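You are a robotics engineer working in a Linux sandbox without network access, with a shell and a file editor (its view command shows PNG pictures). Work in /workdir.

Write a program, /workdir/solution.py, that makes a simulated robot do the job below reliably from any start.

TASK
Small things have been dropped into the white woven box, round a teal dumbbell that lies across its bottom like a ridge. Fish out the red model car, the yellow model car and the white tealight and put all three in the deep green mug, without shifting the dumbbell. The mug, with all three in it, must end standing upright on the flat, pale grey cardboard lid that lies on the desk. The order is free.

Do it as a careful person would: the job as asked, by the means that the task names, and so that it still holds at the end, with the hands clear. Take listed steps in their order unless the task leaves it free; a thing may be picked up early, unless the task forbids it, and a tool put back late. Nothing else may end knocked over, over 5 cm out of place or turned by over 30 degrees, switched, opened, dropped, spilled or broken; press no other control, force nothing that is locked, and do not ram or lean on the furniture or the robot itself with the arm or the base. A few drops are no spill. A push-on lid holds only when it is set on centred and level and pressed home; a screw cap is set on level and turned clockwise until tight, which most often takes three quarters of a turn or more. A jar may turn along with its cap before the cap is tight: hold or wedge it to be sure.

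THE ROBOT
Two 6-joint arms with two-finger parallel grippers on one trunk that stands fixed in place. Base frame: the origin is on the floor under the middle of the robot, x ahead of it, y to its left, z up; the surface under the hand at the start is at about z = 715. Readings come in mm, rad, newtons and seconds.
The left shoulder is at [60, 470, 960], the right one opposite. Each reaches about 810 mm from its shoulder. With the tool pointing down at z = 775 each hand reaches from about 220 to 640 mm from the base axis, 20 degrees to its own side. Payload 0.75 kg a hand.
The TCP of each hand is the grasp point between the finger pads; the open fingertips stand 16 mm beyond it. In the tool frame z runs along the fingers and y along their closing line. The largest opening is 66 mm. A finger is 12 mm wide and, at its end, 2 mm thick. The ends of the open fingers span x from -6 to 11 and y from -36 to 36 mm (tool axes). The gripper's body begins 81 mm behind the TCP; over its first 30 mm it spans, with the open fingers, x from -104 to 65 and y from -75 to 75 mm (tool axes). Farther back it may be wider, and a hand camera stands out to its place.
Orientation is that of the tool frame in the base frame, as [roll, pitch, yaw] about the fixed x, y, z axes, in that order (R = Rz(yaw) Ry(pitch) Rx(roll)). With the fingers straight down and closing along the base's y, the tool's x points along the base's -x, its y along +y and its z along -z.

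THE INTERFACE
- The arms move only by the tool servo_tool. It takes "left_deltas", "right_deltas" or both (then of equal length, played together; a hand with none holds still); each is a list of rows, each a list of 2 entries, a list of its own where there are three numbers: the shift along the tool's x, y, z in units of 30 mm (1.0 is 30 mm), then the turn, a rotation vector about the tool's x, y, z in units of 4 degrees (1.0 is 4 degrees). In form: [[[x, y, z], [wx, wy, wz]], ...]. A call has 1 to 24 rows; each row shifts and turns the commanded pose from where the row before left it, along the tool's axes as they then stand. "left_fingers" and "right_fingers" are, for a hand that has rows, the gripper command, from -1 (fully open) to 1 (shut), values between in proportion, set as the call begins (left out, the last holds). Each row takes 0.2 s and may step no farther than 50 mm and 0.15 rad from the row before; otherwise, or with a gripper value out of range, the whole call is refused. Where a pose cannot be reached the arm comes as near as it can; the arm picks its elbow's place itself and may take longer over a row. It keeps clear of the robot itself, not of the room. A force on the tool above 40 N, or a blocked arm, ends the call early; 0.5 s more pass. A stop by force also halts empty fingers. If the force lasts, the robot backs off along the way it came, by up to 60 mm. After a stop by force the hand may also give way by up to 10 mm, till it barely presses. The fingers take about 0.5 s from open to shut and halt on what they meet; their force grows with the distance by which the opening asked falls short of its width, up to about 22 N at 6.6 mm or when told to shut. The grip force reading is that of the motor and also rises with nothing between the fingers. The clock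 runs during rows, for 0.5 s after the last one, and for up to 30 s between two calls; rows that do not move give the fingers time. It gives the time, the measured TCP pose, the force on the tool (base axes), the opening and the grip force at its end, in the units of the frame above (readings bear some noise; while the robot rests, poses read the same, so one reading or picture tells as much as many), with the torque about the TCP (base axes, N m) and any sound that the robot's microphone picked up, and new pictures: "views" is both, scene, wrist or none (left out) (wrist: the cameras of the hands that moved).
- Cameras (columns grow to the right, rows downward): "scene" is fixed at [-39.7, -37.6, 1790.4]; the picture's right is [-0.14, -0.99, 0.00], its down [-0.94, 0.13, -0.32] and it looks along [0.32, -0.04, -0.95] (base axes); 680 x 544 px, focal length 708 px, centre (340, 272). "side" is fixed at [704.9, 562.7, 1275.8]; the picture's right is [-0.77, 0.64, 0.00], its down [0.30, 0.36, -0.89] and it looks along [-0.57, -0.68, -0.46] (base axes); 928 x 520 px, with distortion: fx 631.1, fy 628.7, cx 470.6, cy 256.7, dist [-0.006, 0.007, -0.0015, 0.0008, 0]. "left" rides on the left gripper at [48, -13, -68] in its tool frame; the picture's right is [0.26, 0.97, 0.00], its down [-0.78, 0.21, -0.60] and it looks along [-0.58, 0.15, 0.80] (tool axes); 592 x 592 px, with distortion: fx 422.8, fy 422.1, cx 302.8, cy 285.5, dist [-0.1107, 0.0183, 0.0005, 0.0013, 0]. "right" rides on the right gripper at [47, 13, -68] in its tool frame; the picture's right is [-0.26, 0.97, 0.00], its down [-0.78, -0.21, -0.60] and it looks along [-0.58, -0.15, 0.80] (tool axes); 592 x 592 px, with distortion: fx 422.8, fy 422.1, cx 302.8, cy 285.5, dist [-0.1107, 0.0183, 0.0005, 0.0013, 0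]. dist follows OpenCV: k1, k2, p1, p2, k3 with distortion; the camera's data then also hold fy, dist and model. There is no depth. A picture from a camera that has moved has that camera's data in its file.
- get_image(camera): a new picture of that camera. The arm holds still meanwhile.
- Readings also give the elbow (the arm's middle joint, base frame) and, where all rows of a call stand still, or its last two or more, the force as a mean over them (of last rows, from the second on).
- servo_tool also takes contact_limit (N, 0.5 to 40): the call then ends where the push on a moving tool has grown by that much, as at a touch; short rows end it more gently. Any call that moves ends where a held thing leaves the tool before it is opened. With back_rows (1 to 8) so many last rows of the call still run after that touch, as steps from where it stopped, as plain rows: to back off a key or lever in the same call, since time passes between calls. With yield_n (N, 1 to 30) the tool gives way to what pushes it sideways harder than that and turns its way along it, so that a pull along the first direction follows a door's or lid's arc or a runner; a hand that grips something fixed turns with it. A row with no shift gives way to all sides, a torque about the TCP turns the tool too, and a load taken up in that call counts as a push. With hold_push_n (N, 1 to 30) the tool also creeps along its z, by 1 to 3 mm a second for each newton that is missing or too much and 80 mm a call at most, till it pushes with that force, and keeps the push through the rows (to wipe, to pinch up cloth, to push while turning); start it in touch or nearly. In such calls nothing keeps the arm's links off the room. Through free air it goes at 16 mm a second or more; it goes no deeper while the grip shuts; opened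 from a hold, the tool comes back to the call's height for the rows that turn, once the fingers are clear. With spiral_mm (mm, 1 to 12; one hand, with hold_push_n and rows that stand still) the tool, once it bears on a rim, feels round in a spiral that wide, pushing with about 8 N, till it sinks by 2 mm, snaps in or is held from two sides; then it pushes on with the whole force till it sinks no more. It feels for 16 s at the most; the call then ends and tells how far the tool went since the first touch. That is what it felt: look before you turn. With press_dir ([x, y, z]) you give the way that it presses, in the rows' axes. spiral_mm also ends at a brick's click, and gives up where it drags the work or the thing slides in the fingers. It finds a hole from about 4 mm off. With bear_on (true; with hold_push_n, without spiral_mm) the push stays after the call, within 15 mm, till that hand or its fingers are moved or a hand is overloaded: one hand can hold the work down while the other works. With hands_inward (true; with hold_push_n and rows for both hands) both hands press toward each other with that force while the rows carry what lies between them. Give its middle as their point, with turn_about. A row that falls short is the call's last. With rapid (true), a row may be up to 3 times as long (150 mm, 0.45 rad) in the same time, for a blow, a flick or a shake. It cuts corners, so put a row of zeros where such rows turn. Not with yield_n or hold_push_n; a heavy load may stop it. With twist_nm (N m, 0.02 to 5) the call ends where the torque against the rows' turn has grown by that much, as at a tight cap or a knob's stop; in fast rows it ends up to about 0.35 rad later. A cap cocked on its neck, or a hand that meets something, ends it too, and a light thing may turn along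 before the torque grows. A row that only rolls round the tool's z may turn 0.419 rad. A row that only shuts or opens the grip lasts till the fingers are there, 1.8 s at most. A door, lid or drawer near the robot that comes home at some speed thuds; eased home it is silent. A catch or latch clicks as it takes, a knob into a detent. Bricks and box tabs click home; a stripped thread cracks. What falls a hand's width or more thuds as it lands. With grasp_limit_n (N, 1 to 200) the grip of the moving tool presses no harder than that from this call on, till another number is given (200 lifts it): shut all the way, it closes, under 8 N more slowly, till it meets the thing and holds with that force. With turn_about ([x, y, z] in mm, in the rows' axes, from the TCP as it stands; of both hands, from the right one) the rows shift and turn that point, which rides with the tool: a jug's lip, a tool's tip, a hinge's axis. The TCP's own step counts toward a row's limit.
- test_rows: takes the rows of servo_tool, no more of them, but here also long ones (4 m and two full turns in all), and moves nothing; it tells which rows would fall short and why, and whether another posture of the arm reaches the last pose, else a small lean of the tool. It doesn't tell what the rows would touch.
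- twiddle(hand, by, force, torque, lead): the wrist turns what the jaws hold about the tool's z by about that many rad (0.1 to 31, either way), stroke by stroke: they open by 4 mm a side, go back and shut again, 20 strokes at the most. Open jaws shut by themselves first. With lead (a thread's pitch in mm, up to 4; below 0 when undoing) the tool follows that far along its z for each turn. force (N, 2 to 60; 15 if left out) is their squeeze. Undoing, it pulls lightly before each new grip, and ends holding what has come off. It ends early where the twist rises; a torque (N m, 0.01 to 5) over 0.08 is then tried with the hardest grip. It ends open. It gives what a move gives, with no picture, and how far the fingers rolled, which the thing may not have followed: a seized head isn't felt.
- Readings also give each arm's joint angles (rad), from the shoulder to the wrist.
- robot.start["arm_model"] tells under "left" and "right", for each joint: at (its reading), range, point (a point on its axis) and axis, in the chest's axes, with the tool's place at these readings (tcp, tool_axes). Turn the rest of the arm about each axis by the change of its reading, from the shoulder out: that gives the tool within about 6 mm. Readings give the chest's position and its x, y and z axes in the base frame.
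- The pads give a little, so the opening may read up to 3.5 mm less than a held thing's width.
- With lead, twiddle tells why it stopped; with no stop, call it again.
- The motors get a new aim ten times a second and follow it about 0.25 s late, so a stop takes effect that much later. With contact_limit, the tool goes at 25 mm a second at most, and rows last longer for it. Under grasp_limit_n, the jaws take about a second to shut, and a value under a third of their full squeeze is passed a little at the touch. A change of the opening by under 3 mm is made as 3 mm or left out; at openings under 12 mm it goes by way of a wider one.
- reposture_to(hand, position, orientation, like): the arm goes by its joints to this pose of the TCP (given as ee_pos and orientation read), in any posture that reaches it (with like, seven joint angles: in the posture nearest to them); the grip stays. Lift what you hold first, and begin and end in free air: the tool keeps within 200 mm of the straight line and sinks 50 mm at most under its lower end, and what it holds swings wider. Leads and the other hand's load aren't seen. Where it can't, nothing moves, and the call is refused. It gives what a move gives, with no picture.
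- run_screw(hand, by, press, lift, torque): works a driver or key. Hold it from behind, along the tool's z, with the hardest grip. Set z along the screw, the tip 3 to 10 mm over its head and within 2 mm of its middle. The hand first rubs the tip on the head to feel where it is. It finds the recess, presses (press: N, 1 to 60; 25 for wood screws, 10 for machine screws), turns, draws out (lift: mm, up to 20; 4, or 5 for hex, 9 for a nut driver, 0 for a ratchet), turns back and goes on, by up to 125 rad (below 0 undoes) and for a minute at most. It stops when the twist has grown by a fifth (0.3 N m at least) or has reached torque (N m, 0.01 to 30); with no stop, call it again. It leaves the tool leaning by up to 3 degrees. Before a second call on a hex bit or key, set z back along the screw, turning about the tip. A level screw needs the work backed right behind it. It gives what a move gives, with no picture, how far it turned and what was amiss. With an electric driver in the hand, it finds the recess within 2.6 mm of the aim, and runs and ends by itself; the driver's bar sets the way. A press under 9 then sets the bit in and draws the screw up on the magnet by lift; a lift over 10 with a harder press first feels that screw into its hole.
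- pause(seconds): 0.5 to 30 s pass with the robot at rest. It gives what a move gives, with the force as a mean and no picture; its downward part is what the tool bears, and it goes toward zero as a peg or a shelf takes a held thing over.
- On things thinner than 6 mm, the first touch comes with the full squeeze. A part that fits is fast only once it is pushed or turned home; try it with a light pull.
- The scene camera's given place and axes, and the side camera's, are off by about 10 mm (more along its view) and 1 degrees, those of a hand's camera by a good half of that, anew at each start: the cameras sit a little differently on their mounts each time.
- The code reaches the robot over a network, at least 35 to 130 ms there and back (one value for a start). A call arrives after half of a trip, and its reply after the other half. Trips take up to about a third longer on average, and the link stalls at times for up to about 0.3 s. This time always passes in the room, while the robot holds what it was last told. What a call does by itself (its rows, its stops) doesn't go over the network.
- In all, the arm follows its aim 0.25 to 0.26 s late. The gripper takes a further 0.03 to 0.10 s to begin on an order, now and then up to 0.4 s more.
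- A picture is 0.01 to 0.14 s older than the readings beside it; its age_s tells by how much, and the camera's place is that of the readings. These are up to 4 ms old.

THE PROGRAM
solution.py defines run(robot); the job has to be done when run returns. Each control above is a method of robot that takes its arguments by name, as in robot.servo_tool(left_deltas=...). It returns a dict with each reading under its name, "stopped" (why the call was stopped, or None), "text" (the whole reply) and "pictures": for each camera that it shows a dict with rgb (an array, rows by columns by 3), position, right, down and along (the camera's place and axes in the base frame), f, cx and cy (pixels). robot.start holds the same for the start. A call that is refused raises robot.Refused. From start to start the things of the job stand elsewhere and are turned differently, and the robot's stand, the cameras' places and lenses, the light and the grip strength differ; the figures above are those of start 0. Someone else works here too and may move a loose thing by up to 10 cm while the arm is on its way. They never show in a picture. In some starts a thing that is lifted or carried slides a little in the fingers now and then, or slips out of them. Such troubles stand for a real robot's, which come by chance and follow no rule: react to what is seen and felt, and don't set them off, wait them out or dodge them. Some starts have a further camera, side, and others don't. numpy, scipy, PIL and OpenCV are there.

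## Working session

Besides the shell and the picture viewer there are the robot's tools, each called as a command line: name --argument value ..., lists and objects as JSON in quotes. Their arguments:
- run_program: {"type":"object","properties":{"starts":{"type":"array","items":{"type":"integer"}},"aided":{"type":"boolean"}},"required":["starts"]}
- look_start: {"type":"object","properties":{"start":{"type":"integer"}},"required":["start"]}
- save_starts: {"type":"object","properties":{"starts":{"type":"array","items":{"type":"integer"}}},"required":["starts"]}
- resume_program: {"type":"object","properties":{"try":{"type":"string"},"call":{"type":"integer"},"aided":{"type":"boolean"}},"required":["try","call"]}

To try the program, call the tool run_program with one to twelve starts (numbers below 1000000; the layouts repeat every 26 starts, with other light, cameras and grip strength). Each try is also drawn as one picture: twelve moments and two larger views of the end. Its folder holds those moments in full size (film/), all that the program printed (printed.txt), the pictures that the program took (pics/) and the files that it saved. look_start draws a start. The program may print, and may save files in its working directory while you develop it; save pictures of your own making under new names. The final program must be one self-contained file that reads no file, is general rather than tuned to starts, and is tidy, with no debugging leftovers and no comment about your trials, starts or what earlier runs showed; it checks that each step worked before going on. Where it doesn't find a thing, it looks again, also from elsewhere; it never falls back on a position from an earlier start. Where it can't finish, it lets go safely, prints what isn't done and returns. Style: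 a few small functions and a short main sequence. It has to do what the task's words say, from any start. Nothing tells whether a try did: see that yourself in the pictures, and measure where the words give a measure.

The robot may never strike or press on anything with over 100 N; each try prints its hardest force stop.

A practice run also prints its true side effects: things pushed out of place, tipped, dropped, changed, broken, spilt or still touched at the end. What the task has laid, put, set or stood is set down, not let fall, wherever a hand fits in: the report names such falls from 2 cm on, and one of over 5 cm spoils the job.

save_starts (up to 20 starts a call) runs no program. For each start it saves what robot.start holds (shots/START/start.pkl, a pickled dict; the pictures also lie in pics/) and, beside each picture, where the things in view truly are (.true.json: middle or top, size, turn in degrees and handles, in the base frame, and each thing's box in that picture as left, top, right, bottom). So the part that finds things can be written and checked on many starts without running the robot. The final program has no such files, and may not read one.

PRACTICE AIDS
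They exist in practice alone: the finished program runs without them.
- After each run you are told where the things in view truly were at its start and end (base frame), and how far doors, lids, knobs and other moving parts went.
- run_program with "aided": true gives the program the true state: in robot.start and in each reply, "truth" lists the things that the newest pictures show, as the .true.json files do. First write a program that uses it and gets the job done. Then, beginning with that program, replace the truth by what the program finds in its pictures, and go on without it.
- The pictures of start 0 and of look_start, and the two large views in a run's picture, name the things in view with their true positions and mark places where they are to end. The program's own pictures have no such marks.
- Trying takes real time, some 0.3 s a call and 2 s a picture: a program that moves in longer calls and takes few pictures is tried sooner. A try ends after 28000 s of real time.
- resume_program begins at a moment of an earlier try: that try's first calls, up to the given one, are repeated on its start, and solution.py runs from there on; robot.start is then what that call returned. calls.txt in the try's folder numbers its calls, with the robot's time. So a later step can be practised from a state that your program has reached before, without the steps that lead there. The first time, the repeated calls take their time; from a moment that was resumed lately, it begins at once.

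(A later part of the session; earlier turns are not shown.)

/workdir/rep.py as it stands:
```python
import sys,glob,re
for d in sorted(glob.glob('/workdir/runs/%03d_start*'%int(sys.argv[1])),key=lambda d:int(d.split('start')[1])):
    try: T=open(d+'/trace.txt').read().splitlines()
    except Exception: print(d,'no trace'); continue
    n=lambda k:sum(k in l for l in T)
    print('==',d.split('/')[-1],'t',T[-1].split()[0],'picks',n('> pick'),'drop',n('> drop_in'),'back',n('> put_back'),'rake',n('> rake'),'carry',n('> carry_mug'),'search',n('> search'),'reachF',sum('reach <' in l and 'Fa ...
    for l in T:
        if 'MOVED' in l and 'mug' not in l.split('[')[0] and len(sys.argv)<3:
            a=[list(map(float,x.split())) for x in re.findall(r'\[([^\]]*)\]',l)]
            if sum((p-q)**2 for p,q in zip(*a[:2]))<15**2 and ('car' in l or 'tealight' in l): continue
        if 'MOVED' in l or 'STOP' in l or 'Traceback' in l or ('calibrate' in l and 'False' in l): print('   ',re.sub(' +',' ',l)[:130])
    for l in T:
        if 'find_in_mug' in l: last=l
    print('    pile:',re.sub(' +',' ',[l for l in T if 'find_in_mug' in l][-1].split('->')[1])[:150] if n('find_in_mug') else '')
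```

```bash
cd /workdir; python rep.py 11; for s in 32 34; do ls runs/011_start$s; cat runs/011_start$s/printed.txt; tail -3 runs/011_start$s/calls.txt; tail -4 runs/011_start$s/trace.txt | cut -c1-200; done; free -m
```

```text
== 011_start27 t 337 picks 3 drop 3 back 0 rake 0 carry 1 search 4 reachF 0 
     132 ** MOVED tealight [370. 70. 731.] [372. 69. 763.] yaw -90.0 tilt 1
     170 ** MOVED model car [295. 69. 738.] [294. 68. 764.] yaw -91.0 tilt 1
     220 ** MOVED model car [330. 230. 738.] [331. 226. 769.] yaw -90.0 tilt 1
     302 ** MOVED mug [ 300. -102. 762.] [ 298. -106. 762.] yaw 117.0 tilt 0
     304 ** MOVED mug [ 298. -106. 762.] [ 297. -109. 782.] yaw 118.0 tilt 1
     304 ** MOVED tealight [ 309. -124. 730.] [ 307. -128. 750.] yaw -101.0 tilt 1
     305 ** MOVED mug [ 297. -109. 782.] [ 298. -106. 790.] yaw 118.0 tilt 0
     307 ** MOVED mug [ 298. -106. 790.] [ 288. -163. 793.] yaw 118.0 tilt 0
     307 ** MOVED model car [ 305. -120. 787.] [ 296. -178. 790.] yaw 110.0 tilt 21
     307 ** MOVED tealight [ 308. -124. 758.] [ 299. -181. 761.] yaw -101.0 tilt 0
     308 ** MOVED mug [ 288. -163. 793.] [ 286. -167. 791.] yaw 118.0 tilt 0
     310 ** MOVED mug [ 286. -167. 791.] [ 275. -227. 785.] yaw 117.0 tilt 3
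     310 ** MOVED tealight [ 296. -186. 759.] [ 285. -247. 754.] yaw -102.0 tilt 3
     312 ** MOVED mug [ 275. -227. 785.] [ 264. -288. 786.] yaw 118.0 tilt 2
     312 ** MOVED tealight [ 285. -247. 754.] [ 275. -308. 755.] yaw -101.0 tilt 2
     313 ** MOVED mug [ 264. -288. 786.] [ 265. -288. 777.] yaw 117.0 tilt 2
     317 !! STOP stopped in row 1 (right hand): the force on the tool passed its limit at 40 N (the readings are from after the stop);
    pile:  <[ 310.3 -116.5 785.8] y-70 t8 sx7> 0s TRUE [ 309. -116. 786.] y-73 t11 ; [ 308. -116. 760.] y114 t21
== 011_start28 t 390 picks 4 drop 3 back 0 rake 0 carry 1 search 5 reachF 0 
     121 ** MOVED tealight [420. 70. 731.] [386. 38. 731.] yaw -88.0 tilt 0
     155 ** MOVED tealight [379. 36. 732.] [378. 37. 756.] yaw -89.0 tilt 2
     200 ** MOVED model car [340. 70. 738.] [339. 70. 765.] yaw -98.0 tilt 5
     256 ** MOVED model car [384. 229. 738.] [383. 230. 762.] yaw -91.0 tilt 0
     352 ** MOVED mug [355. -79. 762.] [351. -79. 763.] yaw 154.0 tilt 0
     353 ** MOVED model car [367. -90. 752.] [363. -89. 794.] yaw -20.0 tilt 16
     353 ** MOVED mug [351. -79. 763.] [348. -81. 779.] yaw 153.0 tilt 2
     353 ** MOVED tealight [382. -84. 731.] [377. -88. 746.] yaw -86.0 tilt 2
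     355 ** MOVED mug [348. -81. 779.] [352. -79. 793.] yaw 153.0 tilt 1
     355 ** MOVED tealight [377. -88. 746.] [382. -85. 760.] yaw -86.0 tilt 1
     357 ** MOVED mug [352. -79. 793.] [ 357. -131. 793.] yaw 153.0 tilt 1
     357 ** MOVED model car [366. -87. 782.] [ 371. -139. 782.] yaw 167.0 tilt 24
     357 ** MOVED tealight [382. -85. 760.] [ 387. -137. 760.] yaw -87.0 tilt 1
     360 ** MOVED mug [ 357. -131. 793.] [ 358. -186. 786.] yaw 153.0 tilt 2
     360 ** MOVED model car [ 371. -139. 782.] [ 372. -195. 775.] yaw 168.0 tilt 23
     360 ** MOVED tealight [ 387. -137. 760.] [ 387. -193. 752.] yaw -87.0 tilt 2
     361 ** MOVED mug [ 358. -186. 786.] [ 359. -187. 790.] yaw 153.0 tilt 2
     363 ** MOVED mug [ 359. -187. 790.] [ 363. -240. 791.] yaw 153.0 tilt 1
     363 ** MOVED tealight [ 388. -193. 757.] [ 393. -246. 758.] yaw -86.0 tilt 1
     364 ** MOVED model car [ 377. -248. 780.] [ 377. -248. 798.] yaw -21.0 tilt 17
     364 ** MOVED mug [ 363. -240. 791.] [ 363. -239. 783.] yaw 153.0 tilt 1
     365 ** MOVED model car [ 377. -247. 772.] [ 377. -249. 793.] yaw -21.0 tilt 16
     365 ** MOVED mug [ 363. -239. 783.] [ 362. -240. 778.] yaw 153.0 tilt 2
     365 ** MOVED model car [ 377. -248. 798.] [ 376. -249. 767.] yaw 168.0 tilt 23
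     370 ** MOVED mug [ 362. -240. 778.] [ 365. -239. 775.] yaw 153.0 tilt 0
    pile:  <[369.6 -88.9 812.7] y-23 t47 sx46> 0s TRUE [369. -88. 779.] y-22 t21 ; [367. -89. 752.] y162 t28
== 011_start29 t 334 picks 3 drop 3 back 0 rake 0 carry 1 search 4 reachF 0 
     120 ** MOVED tealight [420. 70. 731.] [417. 73. 754.] yaw -90.0 tilt 1
     155 ** MOVED model car [345. 69. 738.] [346. 70. 761.] yaw -92.0 tilt 1
     207 ** MOVED model car [380. 230. 738.] [382. 228. 767.] yaw -90.0 tilt 1
     286 ** MOVED mug [369. -99. 762.] [368. -98. 773.] yaw 170.0 tilt 0
     287 ** MOVED mug [368. -98. 773.] [370. -95. 791.] yaw 170.0 tilt 1
     287 ** MOVED model car [ 379. -104. 790.] [389. -91. 782.] yaw 150.0 tilt 45
     287 ** MOVED tealight [ 384. -115. 741.] [ 386. -112. 759.] yaw -107.0 tilt 1
     289 ** MOVED mug [370. -95. 791.] [ 368. -159. 796.] yaw 171.0 tilt 2
     289 ** MOVED tealight [ 386. -112. 759.] [ 384. -175. 764.] yaw -107.0 tilt 2
     290 ** MOVED mug [ 368. -159. 796.] [ 366. -163. 788.] yaw 171.0 tilt 1
     292 ** MOVED model car [ 385. -159. 779.] [ 372. -239. 799.] yaw -41.0 tilt 40
     292 ** MOVED mug [ 366. -163. 788.] [ 361. -232. 782.] yaw 170.0 tilt 0
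     292 ** MOVED tealight [ 382. -180. 756.] [ 376. -250. 750.] yaw -107.0 tilt 0
     292 ** MOVED mug [ 361. -232. 782.] [ 364. -231. 791.] yaw 170.0 tilt 1
     292 ** MOVED model car [ 372. -239. 799.] [ 382. -227. 781.] yaw 150.0 tilt 45
     294 ** MOVED mug [ 364. -231. 791.] [ 361. -297. 791.] yaw 170.0 tilt 2
     294 ** MOVED tealight [ 380. -248. 758.] [ 377. -314. 759.] yaw -107.0 tilt 2
     296 ** MOVED mug [ 361. -297. 791.] [ 358. -365. 792.] yaw 170.0 tilt 1
     296 ** MOVED tealight [ 377. -314. 759.] [ 374. -382. 760.] yaw -107.0 tilt 1
     297 ** MOVED model car [ 376. -361. 783.] [ 369. -373. 799.] yaw -41.0 tilt 41
     297 ** MOVED mug [ 358. -365. 792.] [ 358. -367. 782.] yaw 170.0 tilt 1
     298 ** MOVED mug [ 358. -367. 782.] [ 358. -366. 778.] yaw 170.0 tilt 1
     299 ** MOVED model car [ 377. -362. 772.] [ 368. -373. 793.] yaw -41.0 tilt 41
     299 ** MOVED model car [ 369. -373. 799.] [ 376. -362. 766.] yaw 151.0 tilt 45
    pile:  <[ 384.4 -104.4 778.3] y131 t25 sx25> 0s TRUE [ 381. -104. 780.] y-40 t39 ; [388. -94. 753.] y154 t46
== 011_start31 t 466 picks 7 drop 3 back 0 rake 0 carry 1 search 8 reachF 4 
     119 ** MOVED tealight [470. 120. 731.] [468. 119. 756.] yaw -90.0 tilt 0
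     122 !! STOP stopped in row 6 (left hand): the held thing left the tool; the commanded pose is now the measured one call 64
     122 ** MOVED tealight [468. 119. 756.] [425. 120. 731.] yaw -95.0 tilt 180
     156 !! STOP stopped in row 3 (left hand): the force on the tool passed its limit at 52 N (the readings are from after the stop); 
     226 ** MOVED tealight [425. 120. 731.] [430. 119. 760.] yaw -96.0 tilt 178
     281 ** MOVED model car [391. 118. 738.] [390. 120. 765.] yaw -93.0 tilt 1
     333 ** MOVED model car [430. 280. 738.] [432. 279. 763.] yaw -91.0 tilt 0
     428 ** MOVED mug [377. -32. 762.] [370. -38. 762.] yaw -68.0 tilt 0
     430 ** MOVED model car [362. -21. 751.] [358. -28. 781.] yaw 9.0 tilt 8
     430 ** MOVED mug [370. -38. 762.] [365. -45. 767.] yaw -68.0 tilt 3
     430 ** MOVED model car [363. -22. 776.] [356. -28. 756.] yaw -170.0 tilt 15
     431 ** MOVED mug [365. -45. 767.] [369. -39. 790.] yaw -68.0 tilt 2
     431 ** MOVED tealight [370. -35. 734.] [375. -28. 757.] yaw -178.0 tilt 179
     433 ** MOVED mug [369. -39. 790.] [ 378. -102. 792.] yaw -68.0 tilt 2
     433 ** MOVED model car [361. -22. 779.] [370. -85. 781.] yaw -171.0 tilt 16
     433 ** MOVED tealight [375. -28. 757.] [384. -91. 759.] yaw -178.0 tilt 178
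     434 ** MOVED mug [ 378. -102. 792.] [ 380. -105. 786.] yaw -68.0 tilt 2
     436 ** MOVED model car [372. -88. 775.] [ 380. -156. 792.] yaw 9.0 tilt 8
     436 ** MOVED mug [ 380. -105. 786.] [ 387. -173. 778.] yaw -68.0 tilt 3
     436 ** MOVED tealight [386. -94. 754.] [ 392. -163. 745.] yaw -178.0 tilt 177
     437 ** MOVED mug [ 387. -173. 778.] [ 391. -170. 789.] yaw -67.0 tilt 2
     439 ** MOVED mug [ 391. -170. 789.] [ 401. -236. 788.] yaw -70.0 tilt 1
     439 ** MOVED model car [ 382. -153. 778.] [ 393. -219. 777.] yaw -173.0 tilt 16
     439 ** MOVED tealight [ 396. -159. 756.] [ 407. -225. 756.] yaw 180.0 tilt 179
     441 ** MOVED mug [ 401. -236. 788.] [ 410. -302. 789.] yaw -70.0 tilt 1
     441 ** MOVED model car [ 393. -219. 777.] [ 402. -285. 778.] yaw -173.0 tilt 16
     441 ** MOVED tealight [ 407. -225. 756.] [ 417. -291. 757.] yaw -180.0 tilt 179
     442 ** MOVED mug [ 410. -302. 789.] [ 411. -303. 777.] yaw -70.0 tilt 1
    pile:  <[368.9 -17.3 773.4] y-168 t15 sx15> 0s TRUE [367. -17. 777.] y14 t11 ; [366. -16. 752.] y-165 t18
== 011_start32 t 309 picks 3 drop 3 back 0 rake 0 carry 1 search 3 reachF 0 
     69 ** MOVED dumbbell [630. 400. 741.] [640. 300. 741.] yaw 5.0 tilt 0
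     131 ** MOVED tealight [420. 20. 731.] [419. 20. 753.] yaw -90.0 tilt 0
     165 ** MOVED model car [344. 19. 738.] [342. 23. 762.] yaw -92.0 tilt 1
     218 ** MOVED model car [380. 180. 738.] [382. 178. 770.] yaw -91.0 tilt 1
     285 ** MOVED mug [ 296. -134. 762.] [ 291. -138. 781.] yaw -71.0 tilt 2
     285 ** MOVED tealight [ 295. -120. 730.] [ 290. -124. 749.] yaw -98.0 tilt 2
     286 ** MOVED mug [ 291. -138. 781.] [ 294. -136. 790.] yaw -71.0 tilt 1
     287 ** MOVED mug [ 294. -136. 790.] [ 303. -192. 792.] yaw -71.0 tilt 1
     287 ** MOVED model car [ 287. -122. 782.] [ 296. -178. 784.] yaw 96.0 tilt 153
     287 ** MOVED tealight [ 293. -122. 758.] [ 302. -178. 760.] yaw -98.0 tilt 1
     288 ** MOVED mug [ 303. -192. 792.] [ 303. -195. 788.] yaw -71.0 tilt 1
     290 ** MOVED mug [ 303. -195. 788.] [ 313. -255. 784.] yaw -71.0 tilt 2
     290 ** MOVED model car [ 296. -181. 780.] [ 306. -241. 776.] yaw 97.0 tilt 152
     290 ** MOVED tealight [ 302. -181. 756.] [ 312. -241. 752.] yaw -98.0 tilt 2
     291 ** MOVED mug [ 313. -255. 784.] [ 316. -255. 788.] yaw -71.0 tilt 1
     292 ** MOVED mug [ 316. -255. 788.] [ 327. -310. 789.] yaw -71.0 tilt 1
     292 ** MOVED model car [ 309. -241. 780.] [ 320. -296. 781.] yaw 96.0 tilt 154
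     292 ** MOVED tealight [ 315. -241. 756.] [ 326. -296. 757.] yaw -98.0 tilt 1
     295 ** MOVED mug [ 327. -310. 789.] [ 338. -372. 787.] yaw -71.0 tilt 1
     295 ** MOVED model car [ 320. -296. 781.] [ 332. -357. 779.] yaw 96.0 tilt 153
     295 ** MOVED tealight [ 326. -296. 757.] [ 337. -358. 755.] yaw -98.0 tilt 1
     297 ** MOVED mug [ 338. -372. 787.] [ 349. -429. 787.] yaw -71.0 tilt 1
     297 ** MOVED model car [ 332. -357. 779.] [ 342. -415. 779.] yaw 96.0 tilt 153
     297 ** MOVED tealight [ 337. -358. 755.] [ 348. -415. 755.] yaw -98.0 tilt 1
     298 ** MOVED mug [ 349. -429. 787.] [ 348. -429. 780.] yaw -71.0 tilt 2
     299 ** MOVED mug [ 348. -429. 780.] [ 349. -430. 776.] yaw -71.0 tilt 1
     302 !! STOP stopped in row 1 (right hand): the force on the tool passed its limit at 40 N (the readings are from after the stop);
    pile:  <[ 284.8 -116.6 779.2] y127 t31 sx30> 0s TRUE [ 288. -118. 785.] y-54 t35 ; [ 289. -119. 754.] y100 t153
== 011_start33 t 347 picks 5 drop 2 back 0 rake 0 carry 0 search 3 reachF 1 Not done: the fingers can't get round the yellow car
     69 ** MOVED dumbbell [630. 400. 741.] [640. 300. 741.] yaw 5.0 tilt 0
     132 ** MOVED tealight [420. 20. 731.] [417. 23. 751.] yaw -90.0 tilt 1
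     169 ** MOVED model car [340. 20. 738.] [341. 21. 762.] yaw -92.0 tilt 4
     217 ** MOVED model car [369. 184. 738.] [294. 209. 738.] yaw -90.0 tilt 0
     253 !! STOP stopped in row 1 (left hand): the force on the tool passed its limit at 40 N (the readings are from after the stop); 
     253 ** MOVED dumbbell [380. 100. 756.] [383. 97. 756.] yaw 0.0 tilt 0
     253 ** MOVED woven box [380. 100. 782.] [383. 97. 782.] yaw -90.0 tilt 0
    pile:  <[ 381.7 -152. 768. ] y-107 t75 sx68> 0s TRUE [380. 180. 738.] y-90 t0 ; [ 383. -142. 769.] y-121 t94
== 011_start34 t 285 picks 3 drop 3 back 0 rake 0 carry 0 search 1 reachF 1 
     129 ** MOVED tealight [470. 70. 731.] [467. 73. 751.] yaw -90.0 tilt 0
     194 ** MOVED model car [390. 70. 738.] [390. 70. 760.] yaw -91.0 tilt 2
     243 ** MOVED model car [430. 230. 738.] [431. 231. 763.] yaw -90.0 tilt 1
    pile:  <[ 345.5 -118.8 776.7] y154 t11 sx11> 0s TRUE [ 345. -115. 779.] y-25 t10 ; [ 344. -115. 753.] y155 t13
== 011_start35 t 330 picks 3 drop 3 back 0 rake 0 carry 1 search 4 reachF 0 
     11 ** MOVED massage ball [610. 190. 752.] [610. 270. 752.] yaw -90.0 tilt 0
     19 ** MOVED massage ball [610. 270. 752.] [610. 190. 752.] yaw -90.0 tilt 0
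     49 ** MOVED massage ball [610. 190. 752.] [610. 270. 752.] yaw -90.0 tilt 0
     125 ** MOVED tealight [420. 120. 731.] [421. 122. 757.] yaw -90.0 tilt 1
     164 ** MOVED model car [346. 119. 739.] [346. 118. 768.] yaw -93.0 tilt 4
     212 ** MOVED model car [380. 280. 738.] [383. 278. 769.] yaw -90.0 tilt 1
     278 ** MOVED model car [390. -39. 770.] [418. -23. 770.] yaw 36.0 tilt 93
     278 ** MOVED model car [414. -22. 770.] [394. -40. 771.] yaw -176.0 tilt 89
     281 ** MOVED model car [394. -40. 771.] [419. -28. 778.] yaw 85.0 tilt 91
     281 ** MOVED mug [410. -52. 762.] [414. -57. 772.] yaw -66.0 tilt 1
     281 ** MOVED model car [418. -23. 770.] [396. -45. 779.] yaw -54.0 tilt 91
     282 ** MOVED model car [419. -28. 778.] [420. -23. 799.] yaw 104.0 tilt 90
     282 ** MOVED mug [414. -57. 772.] [415. -52. 791.] yaw -66.0 tilt 2
     282 ** MOVED model car [396. -45. 779.] [396. -41. 798.] yaw -12.0 tilt 91
     282 ** MOVED tealight [406. -46. 739.] [407. -41. 759.] yaw -87.0 tilt 2
     284 ** MOVED mug [415. -52. 791.] [ 407. -113. 796.] yaw -66.0 tilt 2
     284 ** MOVED tealight [407. -41. 759.] [ 400. -101. 764.] yaw -87.0 tilt 2
     285 ** MOVED mug [ 407. -113. 796.] [ 404. -119. 788.] yaw -66.0 tilt 2
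     287 ** MOVED model car [410. -90. 796.] [ 399. -158. 788.] yaw 80.0 tilt 91
     287 ** MOVED mug [ 404. -119. 788.] [ 394. -187. 781.] yaw -66.0 tilt 1
     287 ** MOVED model car [ 386. -107. 795.] [ 375. -176. 788.] yaw -61.0 tilt 90
     287 ** MOVED tealight [ 397. -107. 756.] [ 386. -176. 749.] yaw -87.0 tilt 1
     288 ** MOVED model car [ 375. -176. 788.] [ 402. -158. 797.] yaw 114.0 tilt 90
     288 ** MOVED mug [ 394. -187. 781.] [ 397. -187. 790.] yaw -65.0 tilt 2
     288 ** MOVED model car [ 399. -158. 788.] [ 378. -175. 797.] yaw -2.0 tilt 92
     290 ** MOVED model car [ 402. -158. 797.] [ 395. -224. 799.] yaw 176.0 tilt 88
     290 ** MOVED mug [ 397. -187. 790.] [ 390. -252. 791.] yaw -66.0 tilt 2
     290 ** MOVED model car [ 378. -175. 797.] [ 371. -241. 798.] yaw 3.0 tilt 92
     290 ** MOVED tealight [ 390. -175. 757.] [ 383. -240. 759.] yaw -87.0 tilt 2
     292 ** MOVED model car [ 395. -224. 799.] [ 385. -291. 798.] yaw 165.0 tilt 88
     292 ** MOVED mug [ 390. -252. 791.] [ 380. -319. 791.] yaw -66.0 tilt 2
     292 ** MOVED model car [ 371. -241. 798.] [ 362. -308. 798.] yaw 1.0 tilt 92
     292 ** MOVED tealight [ 383. -240. 759.] [ 373. -307. 759.] yaw -87.0 tilt 2
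     301 ** MOVED model car [ 362. -308. 798.] [ 383. -292. 787.] yaw 100.0 tilt 90
     301 ** MOVED mug [ 380. -319. 791.] [ 377. -321. 779.] yaw -66.0 tilt 1
     301 ** MOVED model car [ 385. -291. 798.] [ 359. -310. 786.] yaw -8.0 tilt 91
     302 ** MOVED mug [ 377. -321. 779.] [ 381. -320. 780.] yaw -66.0 tilt 2
     303 ** MOVED model car [ 359. -310. 786.] [ 388. -290. 785.] yaw 136.0 tilt 89
     303 ** MOVED model car [ 383. -292. 787.] [ 365. -307. 784.] yaw 3.0 tilt 93
     304 ** MOVED mug [ 381. -320. 780.] [ 382. -318. 776.] yaw -66.0 tilt 1
    pile:  <[399.3 -29.2 770.8] y-143 t61 sx57> 0s TRUE [414. -22. 770.] y59 t91 ; [390. -39. 770.] y-41 t90
== 011_start36 t 385 picks 4 drop 3 back 0 rake 0 carry 1 search 5 reachF 0 
     120 ** MOVED tealight [416. 69. 732.] [417. 71. 753.] yaw -90.0 tilt 1
     154 ** MOVED model car [340. 70. 738.] [371. 57. 738.] yaw -90.0 tilt 0
     155 ** MOVED model car [371. 57. 738.] [395. 45. 738.] yaw -91.0 tilt 0
     187 ** MOVED model car [395. 45. 738.] [393. 47. 759.] yaw -90.0 tilt 1
     248 ** MOVED model car [380. 230. 738.] [381. 230. 764.] yaw -92.0 tilt 0
     348 ** MOVED model car [ 314. -172. 759.] [ 313. -173. 779.] yaw -31.0 tilt 85
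     348 ** MOVED mug [ 306. -180. 762.] [ 306. -179. 783.] yaw -89.0 tilt 1
     348 ** MOVED model car [ 297. -145. 771.] [ 296. -146. 790.] yaw -132.0 tilt 91
     348 ** MOVED tealight [ 291. -161. 730.] [ 291. -159. 751.] yaw -128.0 tilt 179
     349 ** MOVED model car [ 296. -146. 790.] [ 314. -171. 787.] yaw -37.0 tilt 84
     349 ** MOVED mug [ 306. -179. 783.] [ 308. -177. 791.] yaw -89.0 tilt 1
     349 ** MOVED model car [ 313. -173. 779.] [ 297. -144. 799.] yaw -133.0 tilt 90
     351 ** MOVED model car [ 297. -144. 799.] [ 321. -228. 790.] yaw -41.0 tilt 84
     351 ** MOVED mug [ 308. -177. 791.] [ 315. -233. 794.] yaw -89.0 tilt 0
     351 ** MOVED tealight [ 293. -157. 759.] [ 300. -214. 762.] yaw -128.0 tilt 180
     352 ** MOVED mug [ 315. -233. 794.] [ 316. -236. 791.] yaw -88.0 tilt 1
     354 ** MOVED mug [ 316. -236. 791.] [ 320. -292. 787.] yaw -89.0 tilt 1
     354 ** MOVED model car [ 321. -228. 790.] [ 310. -260. 794.] yaw -138.0 tilt 90
     354 ** MOVED tealight [ 300. -214. 762.] [ 306. -273. 755.] yaw -128.0 tilt 179
     355 ** MOVED mug [ 320. -292. 787.] [ 323. -294. 790.] yaw -89.0 tilt 1
     356 ** MOVED model car [ 310. -260. 794.] [ 337. -343. 789.] yaw -44.0 tilt 84
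     356 ** MOVED mug [ 323. -294. 790.] [ 330. -349. 793.] yaw -89.0 tilt 0
     356 ** MOVED tealight [ 306. -273. 755.] [ 316. -329. 761.] yaw -128.0 tilt 180
     359 ** MOVED mug [ 330. -349. 793.] [ 336. -407. 788.] yaw -89.0 tilt 1
     359 ** MOVED model car [ 337. -343. 789.] [ 325. -374. 795.] yaw -136.0 tilt 90
     359 ** MOVED tealight [ 316. -329. 761.] [ 321. -387. 756.] yaw -128.0 tilt 179
     361 ** MOVED model car [ 325. -374. 795.] [ 342. -404. 778.] yaw -41.0 tilt 84
     361 ** MOVED mug [ 336. -407. 788.] [ 336. -410. 782.] yaw -89.0 tilt 0
     361 ** MOVED model car [ 342. -401. 784.] [ 326. -377. 789.] yaw -101.0 tilt 90
     362 ** MOVED model car [ 326. -377. 789.] [ 340. -405. 773.] yaw -35.0 tilt 84
     362 ** MOVED mug [ 336. -410. 782.] [ 334. -411. 777.] yaw -89.0 tilt 1
     362 ** MOVED model car [ 342. -404. 778.] [ 323. -378. 784.] yaw -136.0 tilt 90
     365 ** MOVED mug [ 334. -411. 777.] [ 338. -410. 777.] yaw -87.0 tilt 3
    pile:  <[ 313.1 -161.6 784.5] y112 t29 sx29> 0s TRUE [ 307. -176. 770.] y-6 t85 ; [ 295. -147. 770.] y-74 t90
== 011_start46 t 376 picks 3 drop 3 back 0 rake 0 carry 1 search 4 reachF 0 
     122 ** MOVED tealight [470. 70. 731.] [467. 72. 755.] yaw -90.0 tilt 1
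     162 ** MOVED model car [396. 69. 739.] [394. 70. 763.] yaw -94.0 tilt 5
     233 ** MOVED model car [430. 230. 738.] [430. 229. 765.] yaw -90.0 tilt 0
     335 ** MOVED model car [450. -73. 759.] [443. -69. 791.] yaw -6.0 tilt 30
     335 ** MOVED mug [468. -75. 762.] [462. -77. 769.] yaw -8.0 tilt 3
     335 ** MOVED model car [448. -65. 786.] [443. -77. 766.] yaw -176.0 tilt 33
     336 ** MOVED mug [462. -77. 769.] [466. -72. 789.] yaw -8.0 tilt 1
     336 ** MOVED tealight [449. -87. 738.] [453. -81. 758.] yaw -82.0 tilt 1
     339 ** MOVED mug [466. -72. 789.] [ 461. -132. 791.] yaw -9.0 tilt 1
     339 ** MOVED model car [447. -71. 786.] [ 443. -131. 788.] yaw -177.0 tilt 33
     339 ** MOVED tealight [453. -81. 758.] [ 449. -141. 759.] yaw -83.0 tilt 1
     341 ** MOVED mug [ 461. -132. 791.] [ 453. -187. 790.] yaw -8.0 tilt 1
     341 ** MOVED model car [ 443. -131. 788.] [ 434. -186. 786.] yaw -176.0 tilt 33
     341 ** MOVED tealight [ 449. -141. 759.] [ 440. -196. 758.] yaw -82.0 tilt 1
     344 ** MOVED mug [ 453. -187. 790.] [ 446. -246. 778.] yaw -9.0 tilt 2
     344 ** MOVED model car [ 434. -186. 786.] [ 427. -246. 775.] yaw -176.0 tilt 32
     344 ** MOVED tealight [ 440. -196. 758.] [ 433. -255. 746.] yaw -83.0 tilt 2
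     345 ** MOVED mug [ 446. -246. 778.] [ 449. -247. 787.] yaw -8.0 tilt 1
     347 ** MOVED mug [ 449. -247. 787.] [ 441. -303. 790.] yaw -9.0 tilt 1
     347 ** MOVED tealight [ 437. -256. 755.] [ 429. -311. 759.] yaw -83.0 tilt 1
     348 ** MOVED mug [ 441. -303. 790.] [ 443. -305. 787.] yaw -8.0 tilt 1
     350 ** MOVED mug [ 443. -305. 787.] [ 434. -360. 781.] yaw -8.0 tilt 2
     350 ** MOVED model car [ 423. -302. 787.] [ 416. -359. 778.] yaw -176.0 tilt 32
     350 ** MOVED tealight [ 430. -313. 755.] [ 421. -369. 749.] yaw -83.0 tilt 2
     351 ** MOVED mug [ 434. -360. 781.] [ 437. -361. 787.] yaw -8.0 tilt 1
     352 ** MOVED model car [ 418. -361. 784.] [ 415. -354. 799.] yaw -7.0 tilt 30
     352 ** MOVED mug [ 437. -361. 787.] [ 434. -363. 776.] yaw -9.0 tilt 2
     356 ** MOVED mug [ 434. -363. 776.] [ 438. -361. 775.] yaw -8.0 tilt 0
    pile:  <[448.4 -72.4 784.4] y171 t29 sx28> 0s TRUE [448. -65. 786.] y-6 t33 ; [450. -73. 759.] y179 t32
calls.txt
film
film.png
pics
printed.txt
solution.py
trace.txt
194 311.3 s get_image
195 314.3 s servo_tool
196 314.7 s get_image
  309      grip 66 -> 65.7 at [ 307.7 -417.5  908.7] lag [3.3 1.8 7.5]
  309   < carry_mug -> None 27s TRUE [ 344.8 -411.   823. ] y-71 t0
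  309   > locate (L R)  lid
  309    > search (L R)  lid ([ 344.1 -408.4  726.6] [ 310. -450.  730.] [ 310. -250.  730.] [ 530. -450.  730.]..)
calls.txt
film
film.png
pics
printed.txt
solution.py
trace.txt
188 294.8 s get_image
189 297.8 s servo_tool
190 297.9 s get_image
  285  < fetch -> True 3s TRUE [ 345. -115.  779.] y-25 t10 ; [ 344. -115.  753.] y155 t13
  285  > stand_on_lid (L R) 
  285   > locate (L R)  lid
  285    > search (L R)  lid ([ 310. -450.  730.] [ 310. -250.  730.] [ 530. -450.  730.] [ 530. -250.  730.]..)
               total        used        free      shared  buff/cache   available
Mem:            3984         379        3302          13         526        3605
Swap:              0           0           0
```

```bash
cd /workdir && awk '$1>=122 && $1<=227' runs/011_start31/trace.txt | grep -v "fit_solid\|find_outline\|> search\|< search\|locate\|fetch" | cut -c1-175 | sed 's/  */ /g'
```

```text
 122 !! STOP stopped in row 6 (left hand): the held thing left the tool; the commanded pose is now the measured one call 64
 122 ** MOVED model car [390. 120. 738.] [384. 120. 738.] yaw -90.0 tilt 0
 122 ** MOVED tealight [468. 119. 756.] [425. 120. 731.] yaw -95.0 tilt 180
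 122 reach <[467. 124.5 910. ] y89 l-7,9> False err [-0.3 0.6 -4.6] lag [0. 0. 0.] n 1 w 0.0
 122 < pick -> None 0s TRUE [425. 120. 731.] y-95 t180
 124 grip 54 -> 54.1 at [466.4 125.2 905.3] lag [ 0.2 -0.1 0.1]
 126 grip 66 -> 66.0 at [466.3 125.4 903.8] lag [ 0.3 -0.3 1.6]
 130 find_tealight#8 (v24 v25) tealight [466.4 125.2 735. ] 170 -> <[425.9 120.5 730.1] y0 t0 sx0> 0s TRUE [425. 120. 731.] y-95 t180
 130 plan_grasp#9 L tealight -> (<[421.1 123.5 744.8] y-179 l-8,12> 47.55 16.96) 1s 
 130 plan_grasp#10 R tealight -> (<[413.3 117.3 738.2] y-153 l-44,-27> 52.96 295.92) 1s 
 130 > pick L tealight <[421.1 123.5 744.8] y-179 l-8,12> 47.55
 147 grip 48 -> 47.9 at [420.7 125.2 907.5] lag [ 1.2 -1.3 10.3]
 148 reach <[421.1 123.5 910. ] y-179 l-8,12> True err [-0.5 1.2 -2.2] lag [ 3.1 -3.8 14.8] n 1 w 47.9
 150 reach <[421.1 123.5 799.8] y-179 l-8,12> True err [ 0.5 -0.1 -0.7] lag [-3. 0.9 -8.8] n 2 w 47.9
 150 recheck#11 v26 tealight -> <[426.1 120.5 730. ] y0 t0 sx0> 0s TRUE [425. 120. 731.] y-95 t180
 154 reach <[421.4 123.6 769.8] y-179 l-8,12> True err [-0.8 -0.8 1.5] lag [ 1.5 1.1 -10.9] n 5 w 47.9
 156 !! STOP stopped in row 3 (left hand): the force on the tool passed its limit at 52 N (the readings are from after the stop); the call 84
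 156 reach <[421.4 123.6 749.8] y-179 l-8,12> False err [-0.2 -3. 22.3] lag [0. 0. 0.] n 1 w 47.9
 156 < pick -> None 0s TRUE [426. 119. 731.] y-95 t180
 157 reach <[421.1 120.5 910. ] y-180 l-8,13> True err [-0.3 1.4 -6.2] lag [ 2.7 -3.6 17. ] n 1 w 47.9
 159 grip 66 -> 66.0 at [421.6 122. 905.8] lag [ 2. -3.7 15. ]
 162 find_tealight#12 (v27 v28) tealight [421.1 120.5 735. ] 170 -> <[427.3 119.6 729.8] y0 t0 sx0> 0s TRUE [426. 119. 731.] y-95 t180
 162 plan_grasp#13 L tealight -> (<[425.4 120.7 741. ] y179 l4,-1> 52.57 15.42) 1s 
 162 plan_grasp#14 R tealight -> (<[418. 119.7 741.5] y33 l-39,-29> 56.66 306.33) 1s 
 162 > pick L tealight <[425.4 120.7 741. ] y179 l4,-1> 52.57
 169 grip 53 -> 53.0 at [428.4 122.4 913.6] lag [-0.7 -2.1 -4.6]
 170 reach <[425.4 120.7 910. ] y179 l4,-1> True err [ 1.3 -0.2 0.6] lag [-2. -1.9 -5.2] n 1 w 53.0
 171 reach <[425.4 120.7 796. ] y179 l4,-1> True err [ 1.5 -0.5 1.7] lag [-5.3 0.4 -8. ] n 1 w 53.0
 171 recheck#15 v29 tealight -> <[427.1 119.4 729.2] y0 t0 sx0> 0s TRUE [426. 119. 731.] y-95 t180
 175 reach <[425.3 120.5 766. ] y179 l4,-1> False err [ 3.1 -4.1 9.3] lag [-14.2 8. -23.6] n 5 w 53.0
 175 < pick -> None 0s TRUE [426. 119. 731.] y-95 t180
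 177 reach <[428.4 116.4 910. ] y-180 l3,0> True err [-4.7 -0.1 -8.5] lag [ 1.9 -2.5 19.1] n 1 w 53.0
 179 grip 66 -> 66.0 at [423.7 116.3 906.2] lag [ 1.8 -2.5 14.4]
 184 find_tealight#16 (v30 v31) tealight [428.4 116.4 735. ] 170 -> <[427.1 119.6 729.8] y0 t0 sx0> 1s TRUE [426. 119. 731.] y-95 t180
 184 plan_grasp#17 L tealight -> (<[425.3 119.4 740.7] y179 l5,-0> 52.84 15.18) 1s 
 184 plan_grasp#18 R tealight -> (<[417. 120.5 743.7] y18 l-39,-28> 61.58 263.50) 1s 
 184 > pick L tealight <[425.3 119.4 740.7] y179 l5,-0> 52.84
 191 grip 53 -> 53.0 at [426.1 120.1 912.9] lag [ 0.6 -1.2 -3.8]
 192 reach <[425.3 119.4 910. ] y179 l5,-0> True err [1. 0.9 0.7] lag [-0.4 -2.2 -4.5] n 1 w 53.0
 194 reach <[425.3 119.4 795.7] y179 l5,-0> True err [ 0.4 1.7 -0.1] lag [-4.2 -0.8 -7.4] n 1 w 53.0
 194 recheck#19 v32 tealight -> <[427.7 119. 730.1] y0 t0 sx0> 0s TRUE [426. 119. 731.] y-95 t180
 198 reach <[426. 118.8 765.7] y179 l5,-0> False err [ 3.3 -3.9 8.9] lag [ -9.7 9.5 -23.2] n 5 w 53.0
 198 < pick -> None 0s TRUE [427. 119. 731.] y-95 t180
 200 reach <[429.2 114.9 910. ] y179 l4,1> True err [ 0.2 0.9 -8.3] lag [ 1.4 -1.5 18.8] n 1 w 53.0
 202 grip 66 -> 66.0 at [429.9 115.7 905.1] lag [ 0.9 -1.4 15.4]
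 206 find_tealight#20 (v33 v34) tealight [429.2 114.9 735. ] 170 -> <[427.2 118.9 731.2] y0 t0 sx0> 0s TRUE [427. 119. 731.] y-95 t180
 206 plan_grasp#21 L tealight -> (<[428.6 122.6 746.4] y-0 l-5,14> 49.26 13.33) 1s 
 206 plan_grasp#22 R tealight -> (<[415.5 114.1 740.6] y-167 l-40,-26> 61.52 261.29) 1s 
 206 > pick L tealight <[428.6 122.6 746.4] y-0 l-5,14> 49.26
 217 grip 49 -> 49.0 at [428.7 122.9 913. ] lag [ 2.4 -1.2 -3.4]
 217 reach <[428.6 122.6 910. ] y-0 l-5,14> True err [1.1 0.3 0.9] lag [ 1.3 -1.5 -4.3] n 1 w 49.0
 219 reach <[428.6 122.6 801.4] y-0 l-5,14> True err [ 0.4 -0.7 0.5] lag [-3. 2.5 -8.5] n 1 w 49.0
 219 recheck#23 v35 tealight -> <[425.6 118.7 732.3] y0 t0 sx0> 0s TRUE [427. 119. 731.] y-95 t180
 220 reach <[427. 122.5 771.4] y-0 l-5,14> True err [-0.3 1. 0.4] lag [-3.1 2. -8.7] n 1 w 49.0
 221 reach <[427. 122.5 751.4] y-0 l-5,14> True err [-1. -0.1 -0.1] lag [ 1. -0.5 -5.7] n 1 w 49.0
 224 grip 0 -> 37.9 at [428.3 121.4 744.9] lag [-0.3 0.7 -6.7]
 226 ** MOVED tealight [425. 120. 731.] [430. 119. 760.] yaw -96.0 tilt 178
 226 reach <[427. 122.5 776.4] y-0 l-5,14> True err [ 3.2 -0.2 -4.1] lag [ 1.1 -3.2 13.8] n 1 w 37.9
 227 reach <[430.2 122.3 910. ] y-0 l-5,14> True err [-1.8 1.1 0.7] lag [ 2.4 -3.8 16.5] n 1 w 37.9
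 227 < pick -> <[ 3.8 0. 12.5] y-1 l5,14> 0s TRUE [427. 120. 898.] y-96 t178
 227 > drop_in L tealight <[ 3.8 0. 12.5] y-1 l5,14>
 227 in_hand#24 v36 tealight <[ 3.8 0. 12.5] y-1 l5,14> -> <[ 3.8 0. 12.5] y-1 l5,14> 0s TRUE [427. 120. 898.] y-96 t178
 227 plan_release#25 L tealight <[ 3.8 0. 12.5] y-1 l5,14> 45.90 -> (<[370.5 -20.8 824.7] y-79 l-3,10> 3.31) 0s 
```

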